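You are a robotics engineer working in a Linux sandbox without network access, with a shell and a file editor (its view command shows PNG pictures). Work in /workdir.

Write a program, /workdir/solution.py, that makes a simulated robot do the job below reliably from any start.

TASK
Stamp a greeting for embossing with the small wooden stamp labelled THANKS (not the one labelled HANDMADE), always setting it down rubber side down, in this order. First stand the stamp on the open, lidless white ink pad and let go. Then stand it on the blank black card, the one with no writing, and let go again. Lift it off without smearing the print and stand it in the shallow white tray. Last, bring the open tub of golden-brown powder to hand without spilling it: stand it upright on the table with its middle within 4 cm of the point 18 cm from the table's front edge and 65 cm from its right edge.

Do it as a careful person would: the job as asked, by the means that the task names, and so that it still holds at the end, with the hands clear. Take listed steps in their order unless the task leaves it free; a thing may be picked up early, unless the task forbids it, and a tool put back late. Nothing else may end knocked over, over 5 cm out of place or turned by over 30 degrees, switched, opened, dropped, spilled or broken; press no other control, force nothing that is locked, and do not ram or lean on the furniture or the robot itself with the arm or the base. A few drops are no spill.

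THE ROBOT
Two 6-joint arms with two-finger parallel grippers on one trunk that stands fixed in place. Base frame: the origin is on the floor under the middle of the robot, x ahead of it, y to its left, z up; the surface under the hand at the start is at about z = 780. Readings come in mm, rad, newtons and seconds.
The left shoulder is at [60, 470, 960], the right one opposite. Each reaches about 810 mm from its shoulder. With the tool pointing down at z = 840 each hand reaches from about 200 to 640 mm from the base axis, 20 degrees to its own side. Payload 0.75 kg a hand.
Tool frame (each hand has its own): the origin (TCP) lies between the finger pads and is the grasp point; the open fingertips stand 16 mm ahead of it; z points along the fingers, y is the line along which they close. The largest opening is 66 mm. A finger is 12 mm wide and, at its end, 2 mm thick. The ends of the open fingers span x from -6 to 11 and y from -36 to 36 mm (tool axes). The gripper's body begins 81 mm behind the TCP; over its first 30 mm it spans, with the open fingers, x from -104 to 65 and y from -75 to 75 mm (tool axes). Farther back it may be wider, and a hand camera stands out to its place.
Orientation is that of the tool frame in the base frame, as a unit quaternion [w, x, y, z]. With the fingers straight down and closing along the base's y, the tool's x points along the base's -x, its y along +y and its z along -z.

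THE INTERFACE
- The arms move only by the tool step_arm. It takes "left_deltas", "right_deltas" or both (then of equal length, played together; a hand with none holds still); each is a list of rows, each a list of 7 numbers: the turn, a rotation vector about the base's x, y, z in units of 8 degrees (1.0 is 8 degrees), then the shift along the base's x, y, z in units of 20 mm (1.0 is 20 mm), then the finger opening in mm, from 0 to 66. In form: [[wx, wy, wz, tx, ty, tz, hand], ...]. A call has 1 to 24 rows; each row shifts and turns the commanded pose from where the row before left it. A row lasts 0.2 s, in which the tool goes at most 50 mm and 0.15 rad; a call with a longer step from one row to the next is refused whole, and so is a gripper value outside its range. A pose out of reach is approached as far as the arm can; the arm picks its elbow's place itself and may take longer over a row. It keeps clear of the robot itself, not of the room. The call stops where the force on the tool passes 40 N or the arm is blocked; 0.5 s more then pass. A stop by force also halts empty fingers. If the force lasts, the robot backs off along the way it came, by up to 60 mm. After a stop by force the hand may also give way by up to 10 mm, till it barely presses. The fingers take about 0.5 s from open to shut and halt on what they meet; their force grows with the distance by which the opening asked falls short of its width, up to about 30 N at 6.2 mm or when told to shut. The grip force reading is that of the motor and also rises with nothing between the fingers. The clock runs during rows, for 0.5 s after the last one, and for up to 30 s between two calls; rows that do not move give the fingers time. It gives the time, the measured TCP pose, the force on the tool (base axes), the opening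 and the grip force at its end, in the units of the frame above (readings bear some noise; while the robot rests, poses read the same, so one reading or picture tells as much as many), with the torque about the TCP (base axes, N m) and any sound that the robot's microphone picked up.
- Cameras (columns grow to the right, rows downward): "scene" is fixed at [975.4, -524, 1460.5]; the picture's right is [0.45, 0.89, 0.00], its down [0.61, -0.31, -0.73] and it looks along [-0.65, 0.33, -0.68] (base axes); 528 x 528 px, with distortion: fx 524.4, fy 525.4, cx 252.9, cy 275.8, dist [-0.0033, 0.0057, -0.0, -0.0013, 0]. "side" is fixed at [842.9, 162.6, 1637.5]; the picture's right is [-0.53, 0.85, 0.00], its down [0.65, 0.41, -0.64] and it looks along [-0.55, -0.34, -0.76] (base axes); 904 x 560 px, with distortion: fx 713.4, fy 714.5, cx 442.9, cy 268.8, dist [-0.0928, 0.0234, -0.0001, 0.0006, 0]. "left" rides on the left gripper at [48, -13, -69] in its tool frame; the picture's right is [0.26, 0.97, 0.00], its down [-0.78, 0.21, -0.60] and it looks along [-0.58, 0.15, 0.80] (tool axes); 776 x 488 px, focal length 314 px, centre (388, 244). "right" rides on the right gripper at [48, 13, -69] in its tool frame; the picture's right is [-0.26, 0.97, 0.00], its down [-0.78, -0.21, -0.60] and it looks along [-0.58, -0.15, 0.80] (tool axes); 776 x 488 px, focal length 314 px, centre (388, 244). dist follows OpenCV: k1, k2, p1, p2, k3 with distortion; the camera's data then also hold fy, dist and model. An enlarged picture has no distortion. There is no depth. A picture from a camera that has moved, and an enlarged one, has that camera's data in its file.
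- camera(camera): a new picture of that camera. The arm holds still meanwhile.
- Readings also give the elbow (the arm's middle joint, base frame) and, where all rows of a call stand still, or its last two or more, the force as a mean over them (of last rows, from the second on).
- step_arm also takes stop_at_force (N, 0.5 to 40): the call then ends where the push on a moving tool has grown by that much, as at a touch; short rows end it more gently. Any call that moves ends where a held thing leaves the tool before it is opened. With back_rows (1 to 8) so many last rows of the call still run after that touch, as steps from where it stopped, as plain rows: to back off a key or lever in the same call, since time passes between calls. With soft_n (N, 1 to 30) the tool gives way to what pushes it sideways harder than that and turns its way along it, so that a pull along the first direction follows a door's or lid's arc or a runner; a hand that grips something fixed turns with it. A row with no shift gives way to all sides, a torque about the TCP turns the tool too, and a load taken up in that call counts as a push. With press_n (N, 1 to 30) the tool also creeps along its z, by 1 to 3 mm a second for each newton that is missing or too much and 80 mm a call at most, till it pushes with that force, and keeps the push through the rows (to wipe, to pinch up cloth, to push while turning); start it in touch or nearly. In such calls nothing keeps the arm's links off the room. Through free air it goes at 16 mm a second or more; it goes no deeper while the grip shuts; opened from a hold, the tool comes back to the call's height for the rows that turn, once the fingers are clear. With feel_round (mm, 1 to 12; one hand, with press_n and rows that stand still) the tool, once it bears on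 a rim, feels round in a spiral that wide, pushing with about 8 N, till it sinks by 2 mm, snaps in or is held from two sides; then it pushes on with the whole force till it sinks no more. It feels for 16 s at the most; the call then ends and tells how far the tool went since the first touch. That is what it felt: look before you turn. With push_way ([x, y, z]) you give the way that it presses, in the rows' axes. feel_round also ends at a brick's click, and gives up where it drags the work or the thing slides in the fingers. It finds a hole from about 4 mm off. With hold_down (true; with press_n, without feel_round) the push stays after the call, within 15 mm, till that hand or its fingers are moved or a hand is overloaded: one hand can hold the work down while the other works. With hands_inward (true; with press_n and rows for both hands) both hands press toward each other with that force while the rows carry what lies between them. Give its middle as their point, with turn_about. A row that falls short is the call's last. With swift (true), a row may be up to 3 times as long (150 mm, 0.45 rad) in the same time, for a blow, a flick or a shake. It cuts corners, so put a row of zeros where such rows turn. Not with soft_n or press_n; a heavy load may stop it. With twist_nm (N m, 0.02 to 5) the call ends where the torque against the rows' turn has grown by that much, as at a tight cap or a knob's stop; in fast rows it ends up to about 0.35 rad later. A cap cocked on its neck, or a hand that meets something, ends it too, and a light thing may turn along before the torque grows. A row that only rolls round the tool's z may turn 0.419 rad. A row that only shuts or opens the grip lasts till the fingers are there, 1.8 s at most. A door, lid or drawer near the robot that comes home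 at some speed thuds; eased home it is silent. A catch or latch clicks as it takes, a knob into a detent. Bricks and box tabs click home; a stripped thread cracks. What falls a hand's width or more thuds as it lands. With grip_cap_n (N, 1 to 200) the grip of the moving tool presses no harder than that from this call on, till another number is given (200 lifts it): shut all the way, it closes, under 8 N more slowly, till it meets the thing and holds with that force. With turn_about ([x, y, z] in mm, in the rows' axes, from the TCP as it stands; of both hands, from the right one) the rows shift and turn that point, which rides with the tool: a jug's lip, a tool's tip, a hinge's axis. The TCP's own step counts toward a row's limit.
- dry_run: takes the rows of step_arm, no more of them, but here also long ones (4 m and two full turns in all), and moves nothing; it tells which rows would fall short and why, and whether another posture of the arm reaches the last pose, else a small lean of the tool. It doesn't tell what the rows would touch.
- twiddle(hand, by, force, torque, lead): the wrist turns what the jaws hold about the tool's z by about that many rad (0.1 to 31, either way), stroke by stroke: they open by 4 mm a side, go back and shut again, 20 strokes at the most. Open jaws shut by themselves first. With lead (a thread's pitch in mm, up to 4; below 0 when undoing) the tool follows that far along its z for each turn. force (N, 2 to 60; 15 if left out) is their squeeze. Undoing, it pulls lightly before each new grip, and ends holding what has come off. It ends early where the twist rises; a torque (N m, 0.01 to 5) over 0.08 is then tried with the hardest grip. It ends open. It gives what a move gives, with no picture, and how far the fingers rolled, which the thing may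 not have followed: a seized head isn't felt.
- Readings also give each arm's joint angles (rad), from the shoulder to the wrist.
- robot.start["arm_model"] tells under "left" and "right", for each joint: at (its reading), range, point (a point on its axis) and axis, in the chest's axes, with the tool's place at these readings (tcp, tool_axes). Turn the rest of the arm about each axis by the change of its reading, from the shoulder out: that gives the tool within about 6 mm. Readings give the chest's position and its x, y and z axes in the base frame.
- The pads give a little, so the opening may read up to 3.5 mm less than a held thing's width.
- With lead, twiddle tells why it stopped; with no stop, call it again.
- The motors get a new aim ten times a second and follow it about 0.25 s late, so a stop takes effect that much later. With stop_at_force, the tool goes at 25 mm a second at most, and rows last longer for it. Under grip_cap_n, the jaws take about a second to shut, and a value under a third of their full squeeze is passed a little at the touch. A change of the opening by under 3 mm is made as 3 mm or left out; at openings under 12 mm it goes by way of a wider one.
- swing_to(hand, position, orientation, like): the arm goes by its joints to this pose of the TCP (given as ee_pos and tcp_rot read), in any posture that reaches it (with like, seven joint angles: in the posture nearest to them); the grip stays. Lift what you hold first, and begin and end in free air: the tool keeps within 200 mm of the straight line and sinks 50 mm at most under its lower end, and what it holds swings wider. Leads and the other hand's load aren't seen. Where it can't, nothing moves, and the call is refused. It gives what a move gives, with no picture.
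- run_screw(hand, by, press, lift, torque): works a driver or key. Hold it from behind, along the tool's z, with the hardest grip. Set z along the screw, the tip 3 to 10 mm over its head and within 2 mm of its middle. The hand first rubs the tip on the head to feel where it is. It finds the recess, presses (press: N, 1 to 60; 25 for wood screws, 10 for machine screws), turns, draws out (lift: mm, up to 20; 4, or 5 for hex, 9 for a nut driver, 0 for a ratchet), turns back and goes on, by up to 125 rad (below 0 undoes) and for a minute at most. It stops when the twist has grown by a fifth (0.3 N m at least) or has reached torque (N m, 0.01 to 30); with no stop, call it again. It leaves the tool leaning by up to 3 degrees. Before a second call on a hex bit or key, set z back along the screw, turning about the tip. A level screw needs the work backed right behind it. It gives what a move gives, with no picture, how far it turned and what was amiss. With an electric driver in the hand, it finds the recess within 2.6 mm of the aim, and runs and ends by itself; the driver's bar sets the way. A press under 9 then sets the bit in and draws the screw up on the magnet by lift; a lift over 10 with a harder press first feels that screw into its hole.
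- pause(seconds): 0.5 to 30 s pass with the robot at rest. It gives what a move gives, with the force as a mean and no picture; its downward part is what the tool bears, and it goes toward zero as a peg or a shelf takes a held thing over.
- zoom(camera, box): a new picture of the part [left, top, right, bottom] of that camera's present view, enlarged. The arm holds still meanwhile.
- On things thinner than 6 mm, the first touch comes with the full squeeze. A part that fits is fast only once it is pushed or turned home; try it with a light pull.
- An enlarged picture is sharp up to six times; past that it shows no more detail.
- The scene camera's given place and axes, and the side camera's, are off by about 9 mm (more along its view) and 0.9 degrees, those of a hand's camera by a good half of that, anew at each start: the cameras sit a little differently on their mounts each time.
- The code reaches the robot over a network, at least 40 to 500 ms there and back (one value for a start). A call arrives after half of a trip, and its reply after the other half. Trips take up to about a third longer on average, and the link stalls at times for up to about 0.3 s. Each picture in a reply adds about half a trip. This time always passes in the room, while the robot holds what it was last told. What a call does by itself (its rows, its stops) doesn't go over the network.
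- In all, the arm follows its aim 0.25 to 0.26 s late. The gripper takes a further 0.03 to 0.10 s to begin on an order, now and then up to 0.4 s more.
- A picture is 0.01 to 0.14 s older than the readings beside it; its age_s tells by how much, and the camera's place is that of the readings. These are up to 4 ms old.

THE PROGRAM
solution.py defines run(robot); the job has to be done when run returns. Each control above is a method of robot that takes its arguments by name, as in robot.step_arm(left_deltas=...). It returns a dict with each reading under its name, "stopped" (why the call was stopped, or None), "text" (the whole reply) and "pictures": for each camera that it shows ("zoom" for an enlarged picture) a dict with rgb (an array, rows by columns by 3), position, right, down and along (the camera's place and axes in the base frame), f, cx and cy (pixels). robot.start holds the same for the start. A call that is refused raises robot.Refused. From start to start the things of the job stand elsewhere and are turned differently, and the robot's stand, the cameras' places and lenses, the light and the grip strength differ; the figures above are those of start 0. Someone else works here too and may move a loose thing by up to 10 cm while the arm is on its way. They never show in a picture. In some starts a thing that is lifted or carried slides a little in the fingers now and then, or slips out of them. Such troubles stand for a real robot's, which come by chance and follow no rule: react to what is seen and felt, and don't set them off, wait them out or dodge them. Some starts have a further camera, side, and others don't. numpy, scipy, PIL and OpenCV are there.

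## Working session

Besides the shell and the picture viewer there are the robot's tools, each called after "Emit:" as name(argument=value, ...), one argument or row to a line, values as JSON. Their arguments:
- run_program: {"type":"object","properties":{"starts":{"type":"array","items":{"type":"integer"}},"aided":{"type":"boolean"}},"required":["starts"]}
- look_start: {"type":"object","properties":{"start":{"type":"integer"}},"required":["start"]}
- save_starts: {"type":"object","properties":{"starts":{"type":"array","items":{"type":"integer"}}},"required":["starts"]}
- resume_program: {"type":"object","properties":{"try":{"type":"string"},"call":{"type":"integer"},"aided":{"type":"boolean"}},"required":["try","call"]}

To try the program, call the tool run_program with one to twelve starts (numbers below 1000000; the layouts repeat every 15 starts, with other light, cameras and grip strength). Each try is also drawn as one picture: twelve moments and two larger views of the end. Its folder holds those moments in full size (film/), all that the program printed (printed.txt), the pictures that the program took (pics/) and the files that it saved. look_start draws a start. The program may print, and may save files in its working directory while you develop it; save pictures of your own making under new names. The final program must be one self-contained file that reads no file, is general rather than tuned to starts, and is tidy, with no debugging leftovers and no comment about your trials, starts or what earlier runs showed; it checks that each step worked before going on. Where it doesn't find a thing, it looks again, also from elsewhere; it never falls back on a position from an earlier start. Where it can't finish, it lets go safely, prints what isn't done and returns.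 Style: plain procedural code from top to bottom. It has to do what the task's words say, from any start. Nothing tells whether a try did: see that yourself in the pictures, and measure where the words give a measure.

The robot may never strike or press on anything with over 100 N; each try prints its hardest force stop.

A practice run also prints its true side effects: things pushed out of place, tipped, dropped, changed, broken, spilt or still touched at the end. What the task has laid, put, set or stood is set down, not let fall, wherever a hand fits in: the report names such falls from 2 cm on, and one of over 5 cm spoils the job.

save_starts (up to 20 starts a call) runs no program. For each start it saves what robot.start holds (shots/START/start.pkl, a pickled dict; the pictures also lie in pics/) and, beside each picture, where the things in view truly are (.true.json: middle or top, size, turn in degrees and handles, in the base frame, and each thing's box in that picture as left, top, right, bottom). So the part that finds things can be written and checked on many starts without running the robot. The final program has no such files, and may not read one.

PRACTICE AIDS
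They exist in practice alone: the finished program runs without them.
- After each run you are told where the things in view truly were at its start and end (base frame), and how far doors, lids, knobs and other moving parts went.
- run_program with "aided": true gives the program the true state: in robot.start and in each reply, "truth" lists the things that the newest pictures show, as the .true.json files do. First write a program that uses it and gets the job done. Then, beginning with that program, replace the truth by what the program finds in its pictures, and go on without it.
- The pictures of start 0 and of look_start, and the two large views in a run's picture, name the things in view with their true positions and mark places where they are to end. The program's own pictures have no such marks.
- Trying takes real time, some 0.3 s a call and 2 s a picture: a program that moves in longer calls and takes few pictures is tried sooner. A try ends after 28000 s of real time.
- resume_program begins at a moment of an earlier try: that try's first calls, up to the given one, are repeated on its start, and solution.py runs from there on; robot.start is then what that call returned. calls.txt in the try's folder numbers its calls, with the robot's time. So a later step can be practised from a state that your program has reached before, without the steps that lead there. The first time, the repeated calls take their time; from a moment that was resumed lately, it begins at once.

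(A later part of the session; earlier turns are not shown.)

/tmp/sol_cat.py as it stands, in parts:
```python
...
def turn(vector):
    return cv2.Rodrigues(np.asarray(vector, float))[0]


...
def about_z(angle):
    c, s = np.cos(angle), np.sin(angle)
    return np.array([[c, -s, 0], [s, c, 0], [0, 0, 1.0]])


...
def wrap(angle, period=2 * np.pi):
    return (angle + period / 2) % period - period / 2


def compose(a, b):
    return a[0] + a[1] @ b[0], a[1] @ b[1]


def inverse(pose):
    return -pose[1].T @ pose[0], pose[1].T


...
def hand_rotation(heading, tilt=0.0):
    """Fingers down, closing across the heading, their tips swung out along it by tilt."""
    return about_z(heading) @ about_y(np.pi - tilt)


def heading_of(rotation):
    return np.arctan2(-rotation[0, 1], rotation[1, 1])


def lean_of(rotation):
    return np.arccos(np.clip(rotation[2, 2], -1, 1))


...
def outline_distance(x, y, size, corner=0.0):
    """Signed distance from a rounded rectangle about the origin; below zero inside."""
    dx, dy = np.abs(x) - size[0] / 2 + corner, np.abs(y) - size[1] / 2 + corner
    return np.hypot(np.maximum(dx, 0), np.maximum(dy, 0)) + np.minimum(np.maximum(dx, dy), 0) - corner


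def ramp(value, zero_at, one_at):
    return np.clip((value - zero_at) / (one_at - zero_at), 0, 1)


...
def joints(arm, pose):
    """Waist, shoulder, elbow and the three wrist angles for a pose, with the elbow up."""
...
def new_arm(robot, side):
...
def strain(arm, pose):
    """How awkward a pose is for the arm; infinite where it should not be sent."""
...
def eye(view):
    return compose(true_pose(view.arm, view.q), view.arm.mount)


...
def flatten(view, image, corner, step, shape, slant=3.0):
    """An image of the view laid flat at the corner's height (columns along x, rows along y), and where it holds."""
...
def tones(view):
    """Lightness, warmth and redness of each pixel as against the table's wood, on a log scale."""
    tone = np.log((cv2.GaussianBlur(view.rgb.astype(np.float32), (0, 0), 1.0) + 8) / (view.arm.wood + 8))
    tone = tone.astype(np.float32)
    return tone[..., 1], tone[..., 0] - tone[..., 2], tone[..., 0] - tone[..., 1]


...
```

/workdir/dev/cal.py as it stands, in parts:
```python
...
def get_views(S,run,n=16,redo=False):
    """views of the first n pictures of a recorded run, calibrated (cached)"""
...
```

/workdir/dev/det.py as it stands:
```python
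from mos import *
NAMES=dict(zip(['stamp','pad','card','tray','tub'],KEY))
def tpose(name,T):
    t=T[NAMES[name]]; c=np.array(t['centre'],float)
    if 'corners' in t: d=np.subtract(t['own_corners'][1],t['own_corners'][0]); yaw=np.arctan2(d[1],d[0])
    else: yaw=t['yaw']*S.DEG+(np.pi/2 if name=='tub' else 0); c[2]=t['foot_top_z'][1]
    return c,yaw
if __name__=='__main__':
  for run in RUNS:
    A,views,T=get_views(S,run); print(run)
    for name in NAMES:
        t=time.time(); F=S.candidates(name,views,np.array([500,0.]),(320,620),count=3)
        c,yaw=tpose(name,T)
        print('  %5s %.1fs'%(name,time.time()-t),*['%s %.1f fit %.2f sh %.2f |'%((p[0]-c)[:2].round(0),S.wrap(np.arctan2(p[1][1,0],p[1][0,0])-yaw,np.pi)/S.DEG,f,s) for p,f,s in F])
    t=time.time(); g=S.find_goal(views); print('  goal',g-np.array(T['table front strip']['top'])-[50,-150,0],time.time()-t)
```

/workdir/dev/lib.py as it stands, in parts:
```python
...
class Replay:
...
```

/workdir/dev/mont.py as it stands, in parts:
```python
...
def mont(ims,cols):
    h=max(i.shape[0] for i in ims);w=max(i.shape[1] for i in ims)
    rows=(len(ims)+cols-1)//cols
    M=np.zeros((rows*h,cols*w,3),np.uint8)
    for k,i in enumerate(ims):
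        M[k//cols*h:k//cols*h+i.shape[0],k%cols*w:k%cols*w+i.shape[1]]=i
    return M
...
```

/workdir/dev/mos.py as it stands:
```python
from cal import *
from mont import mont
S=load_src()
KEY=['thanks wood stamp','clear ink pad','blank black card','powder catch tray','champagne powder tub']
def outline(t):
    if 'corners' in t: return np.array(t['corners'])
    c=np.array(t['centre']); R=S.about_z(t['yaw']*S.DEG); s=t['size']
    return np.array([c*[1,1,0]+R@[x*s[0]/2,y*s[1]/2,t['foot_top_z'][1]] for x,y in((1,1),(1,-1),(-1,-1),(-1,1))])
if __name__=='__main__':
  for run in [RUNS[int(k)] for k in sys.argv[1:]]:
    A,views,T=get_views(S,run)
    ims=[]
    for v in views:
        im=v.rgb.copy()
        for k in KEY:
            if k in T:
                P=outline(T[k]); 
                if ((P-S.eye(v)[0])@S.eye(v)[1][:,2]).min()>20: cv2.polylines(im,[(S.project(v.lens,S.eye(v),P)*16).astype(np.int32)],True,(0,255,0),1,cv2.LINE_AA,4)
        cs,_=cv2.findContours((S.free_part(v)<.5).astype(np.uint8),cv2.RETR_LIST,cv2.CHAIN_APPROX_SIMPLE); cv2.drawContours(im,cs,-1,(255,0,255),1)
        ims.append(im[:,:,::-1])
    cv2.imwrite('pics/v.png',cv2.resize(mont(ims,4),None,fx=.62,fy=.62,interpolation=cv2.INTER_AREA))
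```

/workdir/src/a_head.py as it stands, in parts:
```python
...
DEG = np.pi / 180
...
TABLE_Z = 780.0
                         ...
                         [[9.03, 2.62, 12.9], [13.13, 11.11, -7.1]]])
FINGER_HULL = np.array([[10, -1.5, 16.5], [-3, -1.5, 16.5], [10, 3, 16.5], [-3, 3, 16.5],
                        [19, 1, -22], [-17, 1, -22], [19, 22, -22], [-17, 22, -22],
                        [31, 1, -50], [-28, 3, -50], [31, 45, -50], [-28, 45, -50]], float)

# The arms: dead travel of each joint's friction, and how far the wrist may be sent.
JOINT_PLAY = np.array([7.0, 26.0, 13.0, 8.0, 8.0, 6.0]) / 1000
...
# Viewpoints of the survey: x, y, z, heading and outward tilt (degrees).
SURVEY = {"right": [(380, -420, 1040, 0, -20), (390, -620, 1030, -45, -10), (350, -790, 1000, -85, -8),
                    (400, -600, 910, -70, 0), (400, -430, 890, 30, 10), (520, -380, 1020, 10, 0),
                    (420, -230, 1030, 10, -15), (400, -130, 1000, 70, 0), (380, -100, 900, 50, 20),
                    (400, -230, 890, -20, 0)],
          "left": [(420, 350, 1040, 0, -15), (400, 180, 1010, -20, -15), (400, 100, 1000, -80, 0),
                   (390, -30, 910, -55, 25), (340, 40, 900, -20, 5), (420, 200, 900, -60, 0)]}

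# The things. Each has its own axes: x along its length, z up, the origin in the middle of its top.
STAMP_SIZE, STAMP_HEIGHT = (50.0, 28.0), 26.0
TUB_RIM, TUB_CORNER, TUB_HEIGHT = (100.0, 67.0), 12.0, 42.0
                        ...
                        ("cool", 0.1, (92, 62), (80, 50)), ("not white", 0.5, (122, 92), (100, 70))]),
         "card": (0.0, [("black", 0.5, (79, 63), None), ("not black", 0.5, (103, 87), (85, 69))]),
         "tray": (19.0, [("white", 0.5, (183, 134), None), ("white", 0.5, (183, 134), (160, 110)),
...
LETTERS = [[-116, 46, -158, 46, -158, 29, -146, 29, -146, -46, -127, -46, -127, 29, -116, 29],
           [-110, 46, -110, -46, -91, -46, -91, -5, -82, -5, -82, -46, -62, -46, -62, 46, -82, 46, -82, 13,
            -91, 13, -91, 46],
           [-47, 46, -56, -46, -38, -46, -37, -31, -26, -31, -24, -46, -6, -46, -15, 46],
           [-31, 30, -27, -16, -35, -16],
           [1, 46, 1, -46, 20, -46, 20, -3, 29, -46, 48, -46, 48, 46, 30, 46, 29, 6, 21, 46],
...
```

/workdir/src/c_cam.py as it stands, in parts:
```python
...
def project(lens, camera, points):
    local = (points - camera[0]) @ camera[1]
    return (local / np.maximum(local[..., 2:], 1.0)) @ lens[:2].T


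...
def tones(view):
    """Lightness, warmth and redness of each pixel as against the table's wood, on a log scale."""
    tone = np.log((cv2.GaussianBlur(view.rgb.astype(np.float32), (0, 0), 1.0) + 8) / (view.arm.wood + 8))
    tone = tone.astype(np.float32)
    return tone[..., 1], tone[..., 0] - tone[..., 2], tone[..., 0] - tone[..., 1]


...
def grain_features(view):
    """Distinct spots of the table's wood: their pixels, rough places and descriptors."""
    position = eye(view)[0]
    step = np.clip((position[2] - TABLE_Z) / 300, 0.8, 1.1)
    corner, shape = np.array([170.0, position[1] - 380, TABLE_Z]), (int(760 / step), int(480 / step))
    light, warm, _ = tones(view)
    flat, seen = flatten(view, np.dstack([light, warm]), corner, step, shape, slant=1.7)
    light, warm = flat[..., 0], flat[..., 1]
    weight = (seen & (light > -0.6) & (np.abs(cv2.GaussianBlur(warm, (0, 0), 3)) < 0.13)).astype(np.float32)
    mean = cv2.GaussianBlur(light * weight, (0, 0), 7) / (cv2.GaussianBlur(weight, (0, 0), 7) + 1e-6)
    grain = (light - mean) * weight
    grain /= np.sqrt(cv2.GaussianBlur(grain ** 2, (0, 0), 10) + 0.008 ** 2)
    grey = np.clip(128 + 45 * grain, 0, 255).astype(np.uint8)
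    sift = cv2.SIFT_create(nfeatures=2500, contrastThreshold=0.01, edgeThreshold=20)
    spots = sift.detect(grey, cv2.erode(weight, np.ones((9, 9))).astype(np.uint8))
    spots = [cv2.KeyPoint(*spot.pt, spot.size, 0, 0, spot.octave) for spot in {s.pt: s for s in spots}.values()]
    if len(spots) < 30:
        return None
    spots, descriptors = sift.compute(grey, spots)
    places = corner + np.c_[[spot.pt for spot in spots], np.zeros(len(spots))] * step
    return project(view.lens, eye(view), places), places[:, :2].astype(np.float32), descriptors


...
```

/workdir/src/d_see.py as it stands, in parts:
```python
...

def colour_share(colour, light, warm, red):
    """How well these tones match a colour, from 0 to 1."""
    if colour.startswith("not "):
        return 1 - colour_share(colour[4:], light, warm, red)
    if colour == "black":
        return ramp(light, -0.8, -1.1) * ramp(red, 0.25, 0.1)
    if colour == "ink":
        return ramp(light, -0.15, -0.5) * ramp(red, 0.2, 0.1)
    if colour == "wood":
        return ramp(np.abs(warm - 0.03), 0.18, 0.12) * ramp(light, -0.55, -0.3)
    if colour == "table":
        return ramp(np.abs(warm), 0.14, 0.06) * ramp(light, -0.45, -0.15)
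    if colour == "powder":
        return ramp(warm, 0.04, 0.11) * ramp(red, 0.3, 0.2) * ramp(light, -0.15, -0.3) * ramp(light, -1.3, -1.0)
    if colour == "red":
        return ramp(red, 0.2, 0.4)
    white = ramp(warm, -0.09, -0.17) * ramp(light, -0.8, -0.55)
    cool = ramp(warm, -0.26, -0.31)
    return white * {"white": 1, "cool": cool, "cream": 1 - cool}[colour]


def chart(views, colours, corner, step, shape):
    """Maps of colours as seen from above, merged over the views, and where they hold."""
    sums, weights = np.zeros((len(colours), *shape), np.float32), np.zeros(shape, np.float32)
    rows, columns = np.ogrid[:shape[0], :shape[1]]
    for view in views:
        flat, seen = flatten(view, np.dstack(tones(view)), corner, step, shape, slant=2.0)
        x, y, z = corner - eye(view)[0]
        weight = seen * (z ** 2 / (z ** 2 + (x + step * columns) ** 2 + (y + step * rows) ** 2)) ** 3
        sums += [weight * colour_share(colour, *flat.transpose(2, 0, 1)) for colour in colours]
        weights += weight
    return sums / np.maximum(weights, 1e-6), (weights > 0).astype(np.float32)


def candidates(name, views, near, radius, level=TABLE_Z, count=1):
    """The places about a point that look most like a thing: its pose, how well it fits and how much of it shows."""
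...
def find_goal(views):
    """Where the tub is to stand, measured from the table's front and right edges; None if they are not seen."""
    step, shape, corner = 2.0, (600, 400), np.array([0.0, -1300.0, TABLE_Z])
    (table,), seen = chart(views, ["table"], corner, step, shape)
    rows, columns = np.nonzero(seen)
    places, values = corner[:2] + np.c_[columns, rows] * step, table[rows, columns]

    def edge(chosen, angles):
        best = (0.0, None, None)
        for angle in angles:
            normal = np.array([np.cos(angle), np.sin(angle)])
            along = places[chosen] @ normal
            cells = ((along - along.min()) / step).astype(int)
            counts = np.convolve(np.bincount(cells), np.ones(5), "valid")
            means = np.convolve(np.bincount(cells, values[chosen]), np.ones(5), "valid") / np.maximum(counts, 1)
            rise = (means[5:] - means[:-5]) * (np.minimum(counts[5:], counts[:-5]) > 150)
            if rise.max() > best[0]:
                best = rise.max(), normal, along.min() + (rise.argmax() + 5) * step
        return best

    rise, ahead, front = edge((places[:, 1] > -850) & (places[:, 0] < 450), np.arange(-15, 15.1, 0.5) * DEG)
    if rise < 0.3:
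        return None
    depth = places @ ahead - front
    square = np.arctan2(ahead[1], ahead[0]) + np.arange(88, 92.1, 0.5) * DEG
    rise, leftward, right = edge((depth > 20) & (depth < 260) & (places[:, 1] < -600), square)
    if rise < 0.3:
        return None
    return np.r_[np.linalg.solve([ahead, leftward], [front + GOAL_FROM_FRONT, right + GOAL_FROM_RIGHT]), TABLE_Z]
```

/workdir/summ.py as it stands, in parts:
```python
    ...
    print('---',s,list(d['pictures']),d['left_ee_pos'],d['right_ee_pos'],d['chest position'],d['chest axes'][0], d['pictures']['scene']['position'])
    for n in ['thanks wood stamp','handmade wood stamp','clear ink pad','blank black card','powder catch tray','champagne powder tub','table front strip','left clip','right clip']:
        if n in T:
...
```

View /workdir/pics/v.png

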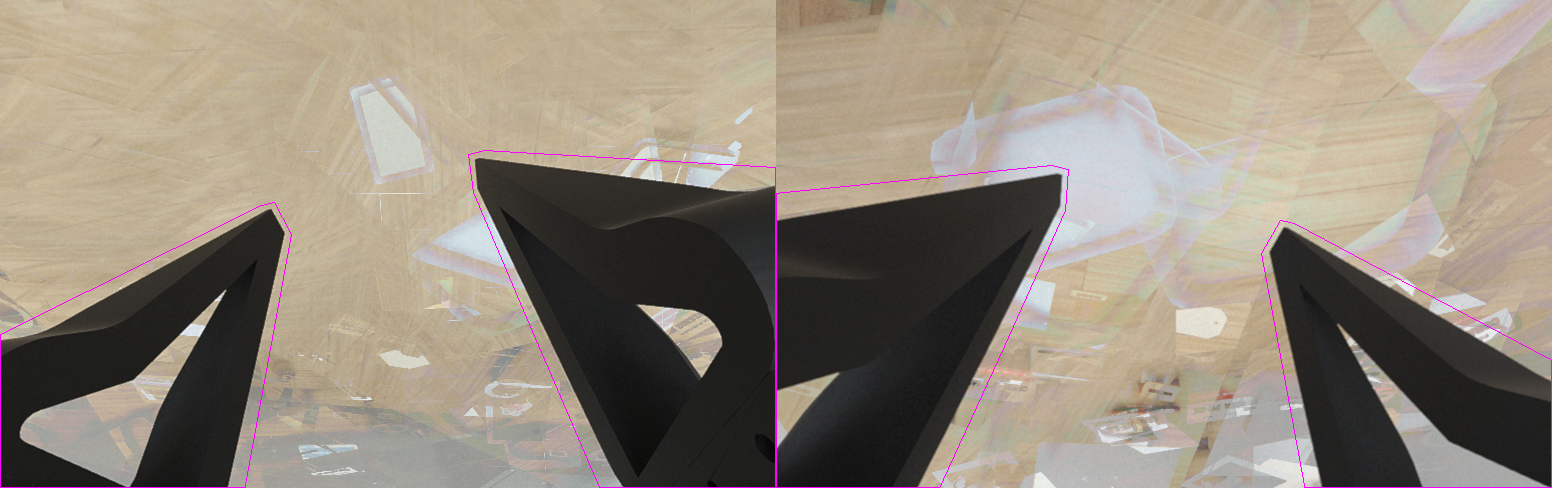

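```bash
cd /workdir && python3 - <<'EOF'
s=open('src/a_head.py').read()
a=s.index('FINGER_HULL'); b=s.index('# The arms: dead')
s=s[:a]+'''FINGER_HULL = np.array([[10, -1.5, 16.5], [-3, -1.5, 16.5], [10, 3, 16.5], [-3, 3, 16.5],
                        [17, 1, -22], [-16, 1, -22], [17, 19, -22], [-16, 19, -22],
                        [29, 4, -60], [-30, 4, -60], [29, 38, -60], [-30, 38, -60]], float)

'''+s[b:]
a=s.index('SURVEY = '); b=s.index('# The things.')
s=s[:a]+'''SURVEY = {"right": [(320, -480, 1030, -10, -27), (390, -640, 1030, -45, -10), (340, -800, 1000, -70, -15),
                    (400, -600, 910, -70, 0), (400, -430, 890, 30, 10), (540, -400, 1020, 10, 5),
                    (540, -220, 1010, 15, 5), (400, -260, 1030, 10, -15), (310, -230, 1010, 5, -27),
                    (400, -130, 1000, 70, 0), (380, -100, 900, 50, 20), (400, -230, 890, -20, 0)],
          "left": [(320, 330, 1030, 0, -27), (440, 250, 1020, -10, -10), (310, 90, 990, -20, -22),
                   (400, 100, 1000, -80, 0), (390, -30, 910, -55, 25), (340, 40, 900, -20, 5),
                   (420, 200, 900, -60, 0)]}

'''+s[b:]
open('src/a_head.py','w').write(s)
EOF
cat > dev/cov.py <<'EOF'
from det import *
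rb=Replay(RUNS[1]); A={s:S.new_arm(rb,s) for s in('right','left')}
corner,step,shape=np.array([100,-1150,790.]),2.,(850,400)
N=np.zeros(shape)
for s,a in A.items():
    for x,y,z,h,t in S.SURVEY[s]:
        pose=np.array([x,y,z],float),S.hand_rotation(h*S.DEG,t*S.DEG); q=S.joints(a,pose)
        print(s,(x,y,z,h,t),round(S.strain(a,pose),2),q)
        v=types.SimpleNamespace(arm=a,q=q,width=66,load=None,rgb=np.zeros((488,776,3),np.uint8),lens=np.array([[313.6,0,388],[0,313.6,244],[0,0,1]]))
        N+=S.flatten(v,v.rgb,corner,step,shape,slant=1.3)[1]
im=cv2.applyColorMap((np.clip(N/5,0,1)*255).astype(np.uint8),cv2.COLORMAP_VIRIDIS)
for (x0,y0,x1,y1) in((195,-1050,900,600),(195,-480,800,300)): cv2.rectangle(im,((x0-100)//2,(y0+1150)//2),((x1-100)//2,(y1+1150)//2),(0,0,255),1)
cv2.imwrite('pics/v.png',im[::-1])
EOF
python3 dev/cov.py
```

```text
right (320, -480, 1030, -10, -27) 0.0 [-0.07  0.18  1.57  0.05  1.86  0.1 ]
right (390, -640, 1030, -45, -10) 0.0 [-0.5   0.35  1.29  0.05  1.67  0.28]
right (340, -800, 1000, -70, -15) 0.0 [-0.9   0.64  0.98  0.08  1.78  0.32]
right (400, -600, 910, -70, 0) 0.0 [-0.37  0.33  1.73 -0.    1.09  0.86]
right (400, -430, 890, 30, 10) 0.0 [ 0.07  0.21  1.97  0.11  0.81 -0.52]
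right (540, -400, 1020, 10, 5) 0.0 [ 0.14  0.58  0.98  0.    1.49 -0.03]
right (540, -220, 1010, 15, 5) 2.72 [ 0.49  0.84  0.58 -0.02  1.63  0.22]
right (400, -260, 1030, 10, -15) 0.0 [0.51 0.5  1.08 0.09 1.8  0.35]
right (310, -230, 1010, 5, -27) 0.0 [0.63 0.42 1.32 0.24 1.8  0.55]
right (400, -130, 1000, 70, 0) 0.0 [ 0.79  0.63  0.96  0.    1.55 -0.44]
right (380, -100, 900, 50, 20) 0.0 [ 0.86  0.53  1.52  0.01  0.75 -0.02]
right (400, -230, 890, -20, 0) 0.0 [ 0.61  0.51  1.54 -0.    1.1   0.96]
left (320, 330, 1030, 0, -27) 0.0 [-0.38  0.27  1.46 -0.18  1.85 -0.39]
left (440, 250, 1020, -10, -10) 0.0 [-0.5   0.6   0.96 -0.06  1.75 -0.33]
left (310, 90, 990, -20, -22) 0.49 [-0.9   0.79  0.78 -0.21  1.89 -0.59]
left (400, 100, 1000, -80, 0) 0.31 [-0.83  0.72  0.81 -0.    1.61  0.57]
left (390, -30, 910, -55, 25) 0.0 [-0.99  0.83  1.    0.02  0.88 -0.04]
left (340, 40, 900, -20, 5) 0.0 [-1.01  0.76  1.09  0.06  1.22 -0.68]
left (420, 200, 900, -60, 0) 0.0 [-0.64  0.6   1.36 -0.    1.18  0.4 ]
```

View /workdir/pics/v.png

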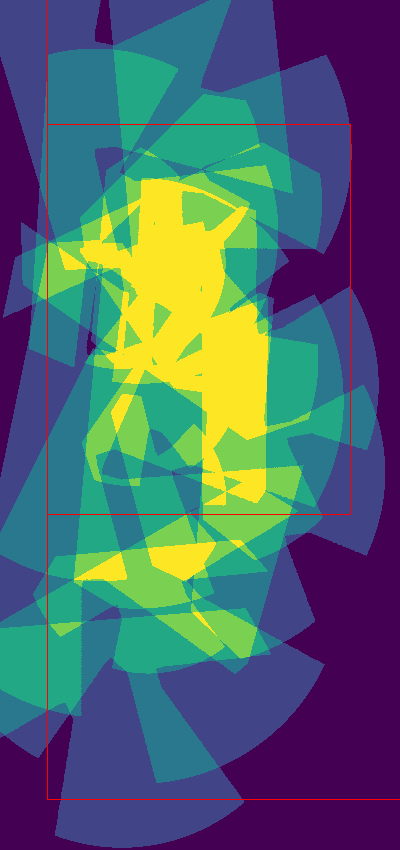

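```bash
cd /workdir && sed -i 's/(540, -220, 1010, 15, 5), (400, -260, 1030, 10, -15)/(520, -230, 1000, 20, 10), (370, -160, 1010, 15, -20)/' src/a_head.py && cat > dev/padv.py <<'EOF'
from det import *
ims=[]
for run in RUNS:
    A,views,T=get_views(S,run)
    c,yaw=tpose('pad',T)
    row=[]
    for v in views:
        f,seen=S.flatten(v,v.rgb,c-[70,70,0],1.,(140,140),slant=2)
        if seen[35:105,35:105].mean()>.5:
            t,_=S.flatten(v,np.dstack(S.tones(v)),c-[70,70,0],1.,(140,140),slant=2)
            w=cv2.applyColorMap((S.ramp(t[...,1],-.4,-.1)*255).astype(np.uint8),cv2.COLORMAP_JET)
            row.append((np.linalg.norm(S.eye(v)[0]-c),(np.hstack([f[:,:,::-1],w])*(.3+.7*np.hstack([seen,seen])[...,None])).astype(np.uint8)))
    row=[r[1] for r in sorted(row,key=lambda r:r[0])][:6]
    ims+=row+[np.zeros((140,280,3),np.uint8)]*(6-len(row))
cv2.imwrite('pics/v.png',mont(ims,6))
EOF
python3 dev/padv.py
```

```text
(no output)
```

View /workdir/pics/v.png

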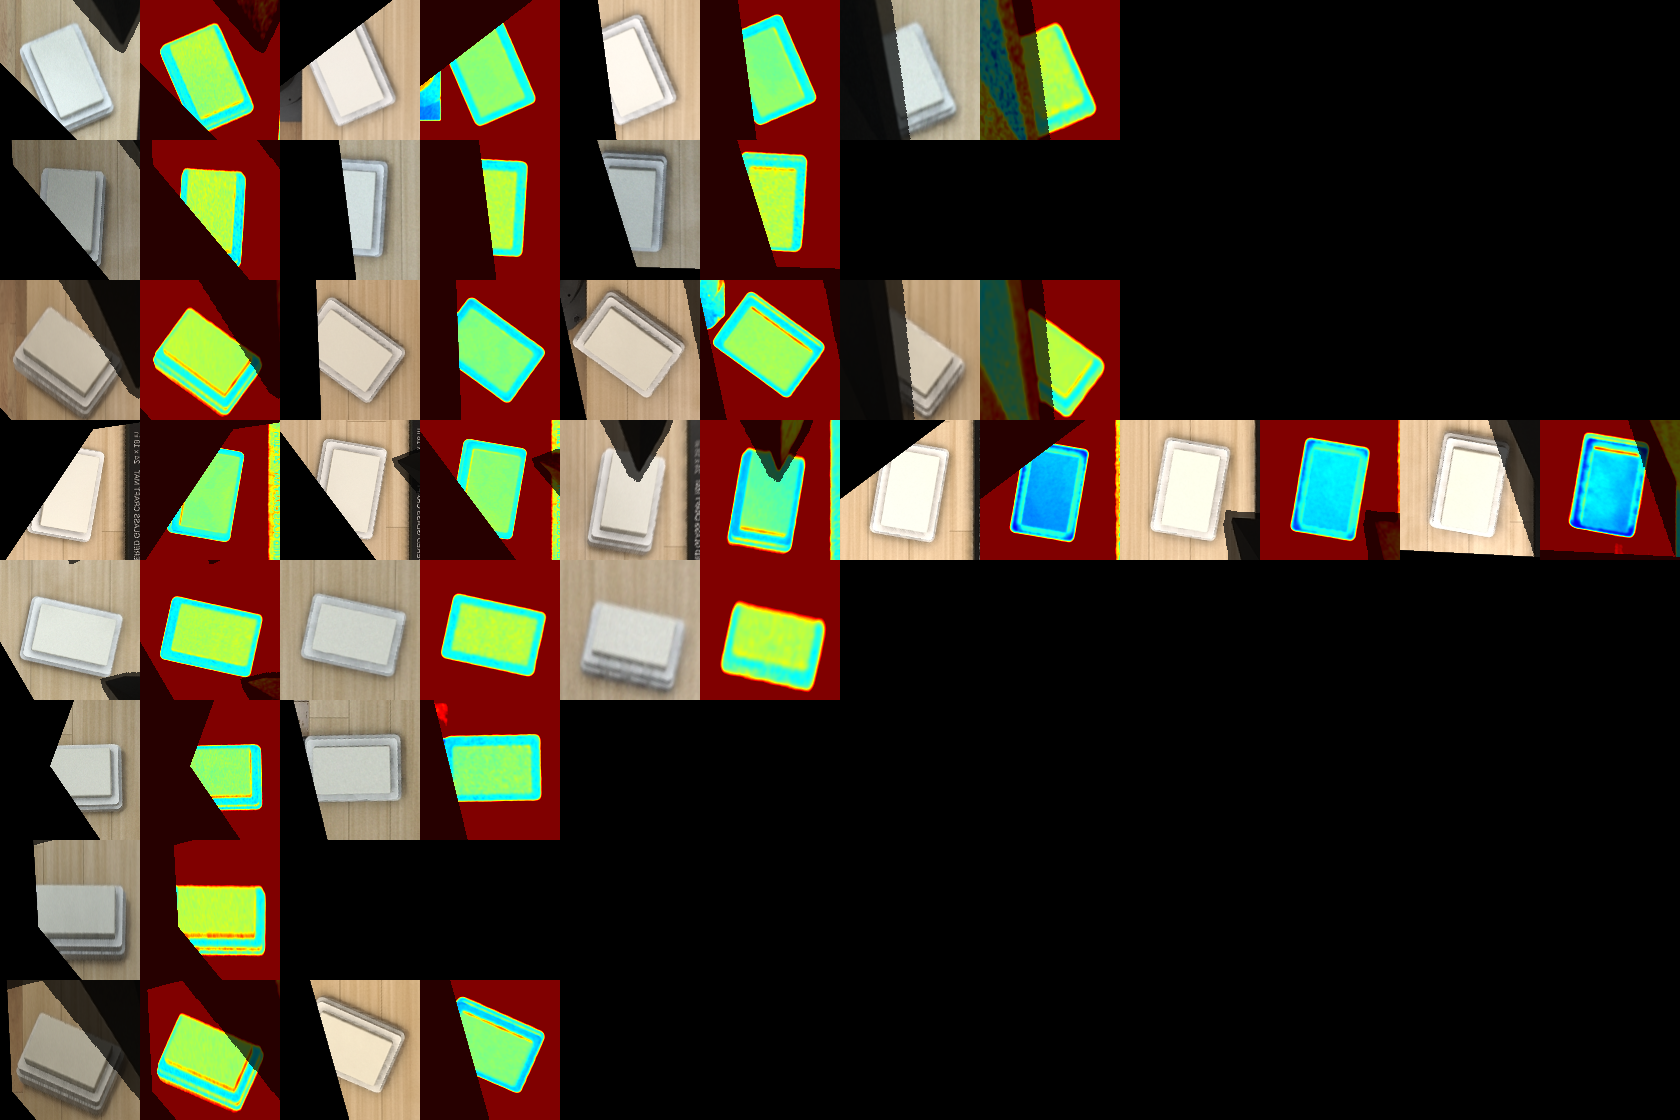

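```bash
cd /workdir && python3 - <<'EOF'
s=open('src/c_cam.py').read()
s=s.replace('''    """Lightness, warmth and redness of each pixel as against the table's wood, on a log scale."""
    tone = np.log((cv2.GaussianBlur(view.rgb.astype(np.float32), (0, 0), 1.0) + 8) / (view.arm.wood + 8))
    tone = tone.astype(np.float32)
    return tone[..., 1], tone[..., 0] - tone[..., 2], tone[..., 0] - tone[..., 1]
''','''    """Lightness, warmth and redness as against the table's wood (on a log scale), and overexposure."""
    smooth = cv2.GaussianBlur(view.rgb.astype(np.float32), (0, 0), 1.0)
    red, green, blue = cv2.split(np.log((smooth + 8) / (view.arm.wood + 8).astype(np.float32)))
    return np.dstack([green, red - blue, red - green, ramp(smooth[..., 0], 244, 252)])
''')
s=s.replace('''    light, warm, _ = tones(view)
    flat, seen = flatten(view, np.dstack([light, warm]), corner, step, shape, slant=1.7)
''','''    flat, seen = flatten(view, tones(view), corner, step, shape, slant=1.7)
''')
open('src/c_cam.py','w').write(s)
s=open('src/d_see.py').read()
s=s.replace('def colour_share(colour, light, warm, red):','def colour_share(colour, tone):')
s=s.replace('''    if colour.startswith("not "):
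        return 1 - colour_share(colour[4:], light, warm, red)
''','''    light, warm, red, burnt = cv2.split(tone)
    if colour.startswith("not "):
        return 1 - colour_share(colour[4:], tone)
''')
s=s.replace('''    if colour == "ink":
        return ramp(light, -0.15, -0.5) * ramp(red, 0.2, 0.1)
''','')
s=s.replace('''    white = ramp(warm, -0.09, -0.17) * ramp(light, -0.8, -0.55)
    cool = ramp(warm, -0.26, -0.31)
    return white * {"white": 1, "cool": cool, "cream": 1 - cool}[colour]
''','''    white = ramp(warm, -0.09, -0.17) * ramp(light, -0.8, -0.55)
    if colour == "blank":
        return white * ramp(cv2.dilate(light, np.ones((5, 5))) - light, 0.25, 0.12)
    return white * (ramp(warm, -0.24, -0.29) * (1 - burnt) if colour == "cool" else 1)
''')
s=s.replace('np.dstack(tones(view))','tones(view)').replace('colour_share(colour, *flat.transpose(2, 0, 1))','colour_share(colour, flat)')
s=s.replace('''(places[:, 1] > -850) & (places[:, 0] < 450)''','''(places[:, 1] > -950) & (places[:, 0] < 450)''')
s=s.replace('''            rise = (means[5:] - means[:-5]) * (np.minimum(counts[5:], counts[:-5]) > 150)''','''            rise = (means[5:] - means[:-5]) * ramp(np.minimum(counts[5:], counts[:-5]), 100, 350)''')
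s+='''

def label_image(step, blur):
    """The label's middle, 38 by 18 mm, ink as 1; columns along x, rows along y."""
    fine = np.zeros((180, 380), np.uint8)
    cv2.fillPoly(fine, [np.reshape(letter, (-1, 2)).astype(np.int32) * 2 + [379, 179] for letter in LETTERS], 255, shift=1)
    fine = cv2.GaussianBlur(fine.astype(np.float32) / 255, (0, 0), 10 * blur)
    return cv2.resize(fine, (round(38 / step), round(18 / step)), interpolation=cv2.INTER_AREA)


def ink_image(view, pose, blur):
    """How dark the picture is, smoothed over so many mm at the distance of a pose."""
    scale = view.lens[0, 0] / np.linalg.norm(pose[0] - eye(view)[0])
    return cv2.GaussianBlur(255 - view.rgb[..., 1].astype(np.float32), (0, 0), max(blur * scale, 0.3))


def match_label(view, pose, span=10):
    """The best match with THANKS within span of a pose, in its plane and at any turn: its likeness and pose."""
    template, ink = label_image(1.0, 0.7), ink_image(view, pose, 0.6)
    position, rotation = compose(inverse(eye(view)), pose)
    shape = np.array(template.shape[::-1]) + 2 * span
    best = -1.0, pose
    for angle in np.arange(0, 360, 7.5) * DEG:
        axes = (rotation @ about_z(angle))[:, :2]
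        warp = view.lens @ np.c_[axes, position - axes @ (shape - 1) / 2]
        flat = cv2.warpPerspective(ink, warp, tuple(shape), flags=cv2.INTER_LINEAR | cv2.WARP_INVERSE_MAP)
        _, likeness, _, shift = cv2.minMaxLoc(cv2.matchTemplate(flat, template, cv2.TM_CCOEFF_NORMED))
        if likeness > best[0]:
            best = likeness, compose(pose, (about_z(angle) @ [shift[0] - span, shift[1] - span, 0], about_z(angle)))
    return best


def fit_label(view, pose):
    """The stamp's exact pose from its label, starting near it: the likeness with THANKS and the pose."""
    camera, x = eye(view), np.zeros(6)
    rows, columns = np.mgrid[:45, :95].reshape(2, -1)
    points = np.c_[columns - 47, rows - 22, 0 * rows] * 0.4

    def moved(x):
        return compose(pose, (x[:3], turn(x[3:] * DEG)))

    def standard(values):
        return (values - values.mean()) / (values.std() + 1e-6)

    def misfit(x, ink, template):
        position, rotation = moved(x)
        pixels = project(view.lens, camera, position + points @ rotation.T)
        values = map_coordinates(ink, pixels.T[::-1], order=1, mode="nearest")
        return np.r_[standard(values) - template, x * [0, 0, 0.3, 0.1, 0.1, 0]]

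    for blur in (1.0, 0.35):
        template = standard(label_image(0.4, blur).ravel())
        fit = least_squares(lambda y: misfit(y - 100, ink, template), x + 100, diff_step=3e-4, max_nfev=25) \\
            if (ink := ink_image(view, pose, blur)) is not None else None
        x = fit.x - 100
    return 1 - np.mean(fit.fun[:-6] ** 2) / 2, moved(x)


def find_stamp(views, near, radius, level):
    """The pose of the stamp that reads THANKS and stands on this level about a point, with the likeness."""
    best = 0.0, None
    reach = np.broadcast_to(radius, 2) + 30.0
    corner = np.r_[near[:2] - reach, level + STAMP_HEIGHT]
    for view in views:
        flat, seen = flatten(view, tones(view), corner, 2.0, tuple(reach[::-1].astype(int)), slant=1.6)
        light = np.where(seen, flat[..., 0], 0)
        ink = cv2.morphologyEx(light, cv2.MORPH_BLACKHAT, np.ones((9, 9)))
        spots = cv2.GaussianBlur(np.minimum(ink, 0.8), (0, 0), 3)
        spots *= ramp(cv2.GaussianBlur(colour_share("wood", flat) * seen, (0, 0), 5), 0.2, 0.5)
        rows, columns = np.nonzero((spots == cv2.dilate(spots, np.ones((9, 9)))) & (spots > 0.1))
        for k in np.argsort(-spots[rows, columns])[:8]:
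            likeness, pose = match_label(view, (corner + [2 * columns[k], 2 * rows[k], 0], np.eye(3)))
            if likeness > 0.7:
                best = max(best, fit_label(view, pose), key=lambda fit: fit[0])
    return best


def fit_rim(views, pose):
    """The tub's exact pose from the bright line of its rim, starting near it: how much rim shows, and the pose."""
    step, half = 0.5, 160
    y, x = np.mgrid[-half:half + 1, -half:half + 1] * step
    best = 0.0, pose
    for z in TABLE_Z + TUB_HEIGHT + np.arange(-3, 12, 1.5):
        corner = np.r_[pose[0][:2] - half * step, z]
        ridges, weights = np.zeros(x.shape, np.float32), np.zeros(x.shape, np.float32)
        for view in views:
            scale = view.lens[0, 0] / np.linalg.norm(pose[0] - eye(view)[0])
            light = np.log(cv2.GaussianBlur(view.rgb[..., 2].astype(np.float32), (0, 0), 0.35 * scale) + 25)
            flat, seen = flatten(view, light, corner, step, x.shape)
            ridges += np.minimum(cv2.morphologyEx(flat, cv2.MORPH_TOPHAT, np.ones((7, 7))) / 0.15, 1) * seen
            weights += seen
        ridges = cv2.GaussianBlur(ridges / np.maximum(weights, 1), (0, 0), 0.8)
        for angle in heading_of(pose[1]) + np.arange(-8, 8.1, 1) * DEG:
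            u, v = x * np.cos(angle) + y * np.sin(angle), y * np.cos(angle) - x * np.sin(angle)
            line = ramp(np.abs(outline_distance(u, v, TUB_RIM, TUB_CORNER)), 1.0, 0.2)[36:-36, 36:-36]
            _, share, _, shift = cv2.minMaxLoc(cv2.matchTemplate(ridges, (line / line.sum()).astype(np.float32), cv2.TM_CCORR))
            if share > best[0]:
                best = share, (np.r_[pose[0][:2] + (np.array(shift) - 36) * step, z], about_z(angle))
    return best
'''
s=s.replace('''        fit = least_squares(lambda y: misfit(y - 100, ink, template), x + 100, diff_step=3e-4, max_nfev=25) \\
            if (ink := ink_image(view, pose, blur)) is not None else None
        x = fit.x - 100
''','''        fit = least_squares(misfit, x, args=(ink_image(view, pose, blur), template), max_nfev=25)
        x = fit.x
''').replace('''        values = map_coordinates(ink, pixels.T[::-1], order=1, mode="nearest")''','''        values = map_coordinates(ink, pixels.T[::-1], float, order=1, mode="nearest")''')
open('src/d_see.py','w').write(s)
s=open('src/a_head.py').read()
a=s.index('LOOKS = '); b=s.index('         "card": (0.0')
s=s[:a]+'''LOOKS = {"pad": (11.0, [("blank", 0.6, (70, 41), None), ("white", 0.5, (94, 64), (70, 41)),
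                        ("cool", 0.1, (94, 64), (80, 50)), ("not white", 0.5, (122, 92), (102, 72))]),
'''+s[b:]
open('src/a_head.py','w').write(s)
EOF
cat > dev/det2.py <<'EOF'
from det import *
def rep(p,c,yaw,per=np.pi): return '%s %.1f lean %.1f'%((p[0]-c).round(1),S.wrap(S.heading_of(p[1])-yaw,per)/S.DEG,S.lean_of(p[1])/S.DEG)
if __name__=='__main__':
  for run in RUNS:
    A,views,T=get_views(S,run); print(run)
    t=time.time(); F=S.candidates('pad',views,np.array([500,0.]),(320,620),count=3); c,yaw=tpose('pad',T)
    print('  pad %.1fs'%(time.time()-t),*['%s fit %.2f sh %.2f |'%(rep(p,c,yaw),f,s) for p,f,s in F])
    t=time.time(); l,p=S.find_stamp(views,np.array([500,0.]),(320,620),780); c,yaw=tpose('stamp',T)
    print('  stamp %.1fs'%(time.time()-t),round(l,2),p and rep(p,c,yaw,2*np.pi),'| each',[round(S.find_stamp([v],c,30,780)[0],2) for v in views],'handmade',S.find_stamp(views,np.array(T['handmade wood stamp']['centre']),40,780)[0])
    p=S.candidates('tub',views,np.array([500,0.]),(320,620))[0][0]; c,yaw=tpose('tub',T)
    for v in views:
        if S.flatten(v,v.rgb,c-[50,50,0],2,(50,50),slant=1.3)[1].mean()>.8:
            t=time.time(); sh,q=S.fit_rim([v],p); print('  tub %.1fs'%(time.time()-t),round(sh,2),rep(q,c,yaw),np.linalg.norm(S.eye(v)[0]-c).round())
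    t=time.time(); g=S.find_goal(views); print('  goal',g-np.array(T['table front strip']['top'])-[50,-150,0],time.time()-t)
EOF
python3 dev/det2.py
```

```text
/workdir/runs/005_start4
  pad 1.5s [-4.  2.  0.] 0.5 lean 0.0 fit 0.89 sh 1.00 | [ 68. 244.   0.] 6.0 lean 0.0 fit 0.48 sh 1.00 | [108. 344.   0.] -5.0 lean 0.0 fit 0.47 sh 1.00 |
  stamp 4.1s 0.99 [-1.1  2.3 -2.6] 0.3 lean 1.2 | each [0.0, 0.0, 0.0, 0.0, 0.0, 0.0, np.float64(0.96), np.float64(0.99), 0.0, np.float64(0.98), 0.0, 0.0, np.float64(0.86), 0.0, 0.0, 0.0] handmade 0.8324753629289772
  tub 0.7s 0.8 [-1.5  4.5 -1.5] 0.0 lean 0.0 331.0
  goal [-5.82  3.94  0.  ] 0.419996976852417
/workdir/runs/006_start1
  pad 0.9s [ 0. -1.  0.] -1.0 lean 0.0 fit 0.89 sh 0.85 | [502. 227.   0.] 12.0 lean 0.0 fit 0.57 sh 1.00 | [ 384. -381.    0.] -4.0 lean 0.0 fit 0.56 sh 1.00 |
  stamp 3.6s 0.98 [-0.8 -2.2 -2.2] 0.6 lean 7.9 | each [0.0, 0.0, 0.0, 0.0, 0.0, 0.0, np.float64(0.98), np.float64(0.98), 0.0, np.float64(0.93), 0.0, 0.0, np.float64(0.93), np.float64(0.7), 0.0, 0.0] handmade 0.6924364056078756
  tub 0.8s 0.72 [-1.  -3.  -1.5] -0.5 lean 0.0 298.0
  tub 0.8s 0.93 [-1.  -3.5 -1.5] -0.5 lean 0.0 317.0
  tub 0.7s 0.91 [ 0.  -3.5 -1.5] -0.5 lean 0.0 299.0
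  goal [-2.1 -2.   0. ] 0.41705751419067383
/workdir/runs/006_start9
  pad 0.9s [-3.  0.  0.] 0.5 lean 0.0 fit 0.92 sh 1.00 | [ 65. 330.   0.] 19.5 lean 0.0 fit 0.49 sh 1.00 | [ 453. -384.    0.] 54.0 lean 0.0 fit 0.63 sh 0.77 |
  stamp 3.6s 0.98 [-1.7  0.5  0.1] 0.6 lean 0.4 | each [0.0, 0.0, 0.0, 0.0, 0.0, np.float64(0.98), np.float64(0.97), np.float64(0.98), np.float64(0.98), 0.0, 0.0, 0.0, np.float64(0.91), np.float64(0.74), 0.0, 0.0] handmade 0.8432238309985619
  tub 0.8s 0.73 [ 0.  1. -3.] -0.0 lean 0.0 395.0
  goal [-5.  4.  0.] 0.4796741008758545
/workdir/runs/006_start10
  pad 1.2s [-1.  1.  0.] -0.5 lean 0.0 fit 0.84 sh 1.00 | [ 295. -363.    0.] -9.0 lean 0.0 fit 0.53 sh 1.00 | [-31. 299.   0.] -24.0 lean 0.0 fit 0.48 sh 1.00 |
  stamp 4.0s 0.99 [-0.2  0.7 -0.5] 0.5 lean 0.4 | each [0.0, 0.0, 0.0, 0.0, 0.0, 0.0, 0.0, np.float64(0.99), 0.0, 0.0, 0.0, np.float64(0.97), 0.0, 0.0, 0.0, 0.0] handmade 0.8464992359980386
  tub 0.9s 0.97 [ 1.5  0.5 -1.5] -0.5 lean 0.0 423.0
  goal [-1.  4.  0.] 0.43158411979675293
/workdir/runs/006_start14
  pad 0.9s [4. 4. 0.] 1.0 lean 0.0 fit 0.91 sh 1.00 | [ 392. -382.    0.] 78.0 lean 0.0 fit 0.55 sh 1.00 | [-42. 402.   0.] 82.5 lean 0.0 fit 0.48 sh 1.00 |
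  stamp 4.2s 0.99 [ 5.8  5.4 -1.9] 0.9 lean 1.6 | each [0.0, 0.0, 0.0, 0.0, np.float64(0.94), np.float64(0.99), np.float64(0.96), 0.0, 0.0, np.float64(0.96), 0.0, 0.0, 0.0, 0.0, 0.0, 0.0] handmade 0.83241932316929
  tub 1.2s 0.95 [4. 6. 0.] 0.5 lean 0.0 397.0
  goal [ 2.21 11.33  0.  ] 0.6243360042572021
/workdir/runs/006_start20
  pad 0.9s [ 3. -1.  0.] 1.0 lean 0.0 fit 0.89 sh 0.89 | [ 73. 395.   0.] 85.5 lean 0.0 fit 0.46 sh 1.00 | [ 455. -297.    0.] 89.0 lean 0.0 fit 0.49 sh 0.94 |
  stamp 4.8s 0.99 [ 1.5  1.  -0.4] 0.4 lean 0.6 | each [0.0, 0.0, 0.0, 0.0, 0.0, np.float64(0.98), np.float64(0.96), np.float64(0.98), 0.0, np.float64(0.99), 0.0, 0.0, np.float64(0.93), 0.0, 0.0, 0.0] handmade 0.799692370759465
  tub 0.9s 0.94 [1.5 1.5 0. ] 1.0 lean 0.0 425.0
  tub 0.8s 0.93 [0.5 1.5 1.5] 0.0 lean 0.0 322.0
  goal [-1.   -0.62  0.  ] 0.42600083351135254
/workdir/runs/006_start21
  pad 1.4s [ 7. -2.  0.] -1.0 lean 0.0 fit 0.69 sh 0.82 | [ 431. -350.    0.] 89.0 lean 0.0 fit 0.56 sh 1.00 | [547. 272.   0.] -73.0 lean 0.0 fit 0.52 sh 1.00 |
  stamp 5.7s 0.98 [ 5.8 -2.8  0.7] 0.4 lean 1.2 | each [0.0, 0.0, 0.0, 0.0, 0.0, 0.0, np.float64(0.98), 0.0, 0.0, 0.0, 0.0, 0.0, 0.0, 0.0, 0.0, 0.0] handmade 0.8620649038108701
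  tub 1.0s 0.96 [ 6.5 -4.  -1.5] 0.0 lean 0.0 375.0
  goal [ 2.34 -3.42  0.  ] 0.5028846263885498
/workdir/runs/006_start22
  pad 1.5s [-2. -1.  0.] -0.5 lean 0.0 fit 0.84 sh 0.98 | [138. 359.   0.] 42.5 lean 0.0 fit 0.48 sh 1.00 | [106. 261.   0.] 52.0 lean 0.0 fit 0.48 sh 1.00 |
  stamp 6.0s 0.99 [-3.1 -2.3 -0.2] -0.1 lean 2.3 | each [0.0, 0.0, 0.0, 0.0, np.float64(0.98), np.float64(0.99), np.float64(0.96), 0.0, 0.0, np.float64(0.98), 0.0, 0.0, 0.0, 0.0, 0.0, 0.0] handmade 0.85202210118719
  tub 0.8s 0.94 [-3.5 -3.   0. ] 0.5 lean 0.0 402.0
  tub 0.8s 0.93 [-3.5 -3.   0. ] 0.5 lean 0.0 303.0
  tub 0.8s 0.79 [-1.5 -3.5 -3. ] 0.5 lean 0.0 386.0
  goal [-7.    2.66  0.  ] 0.44095349311828613
```

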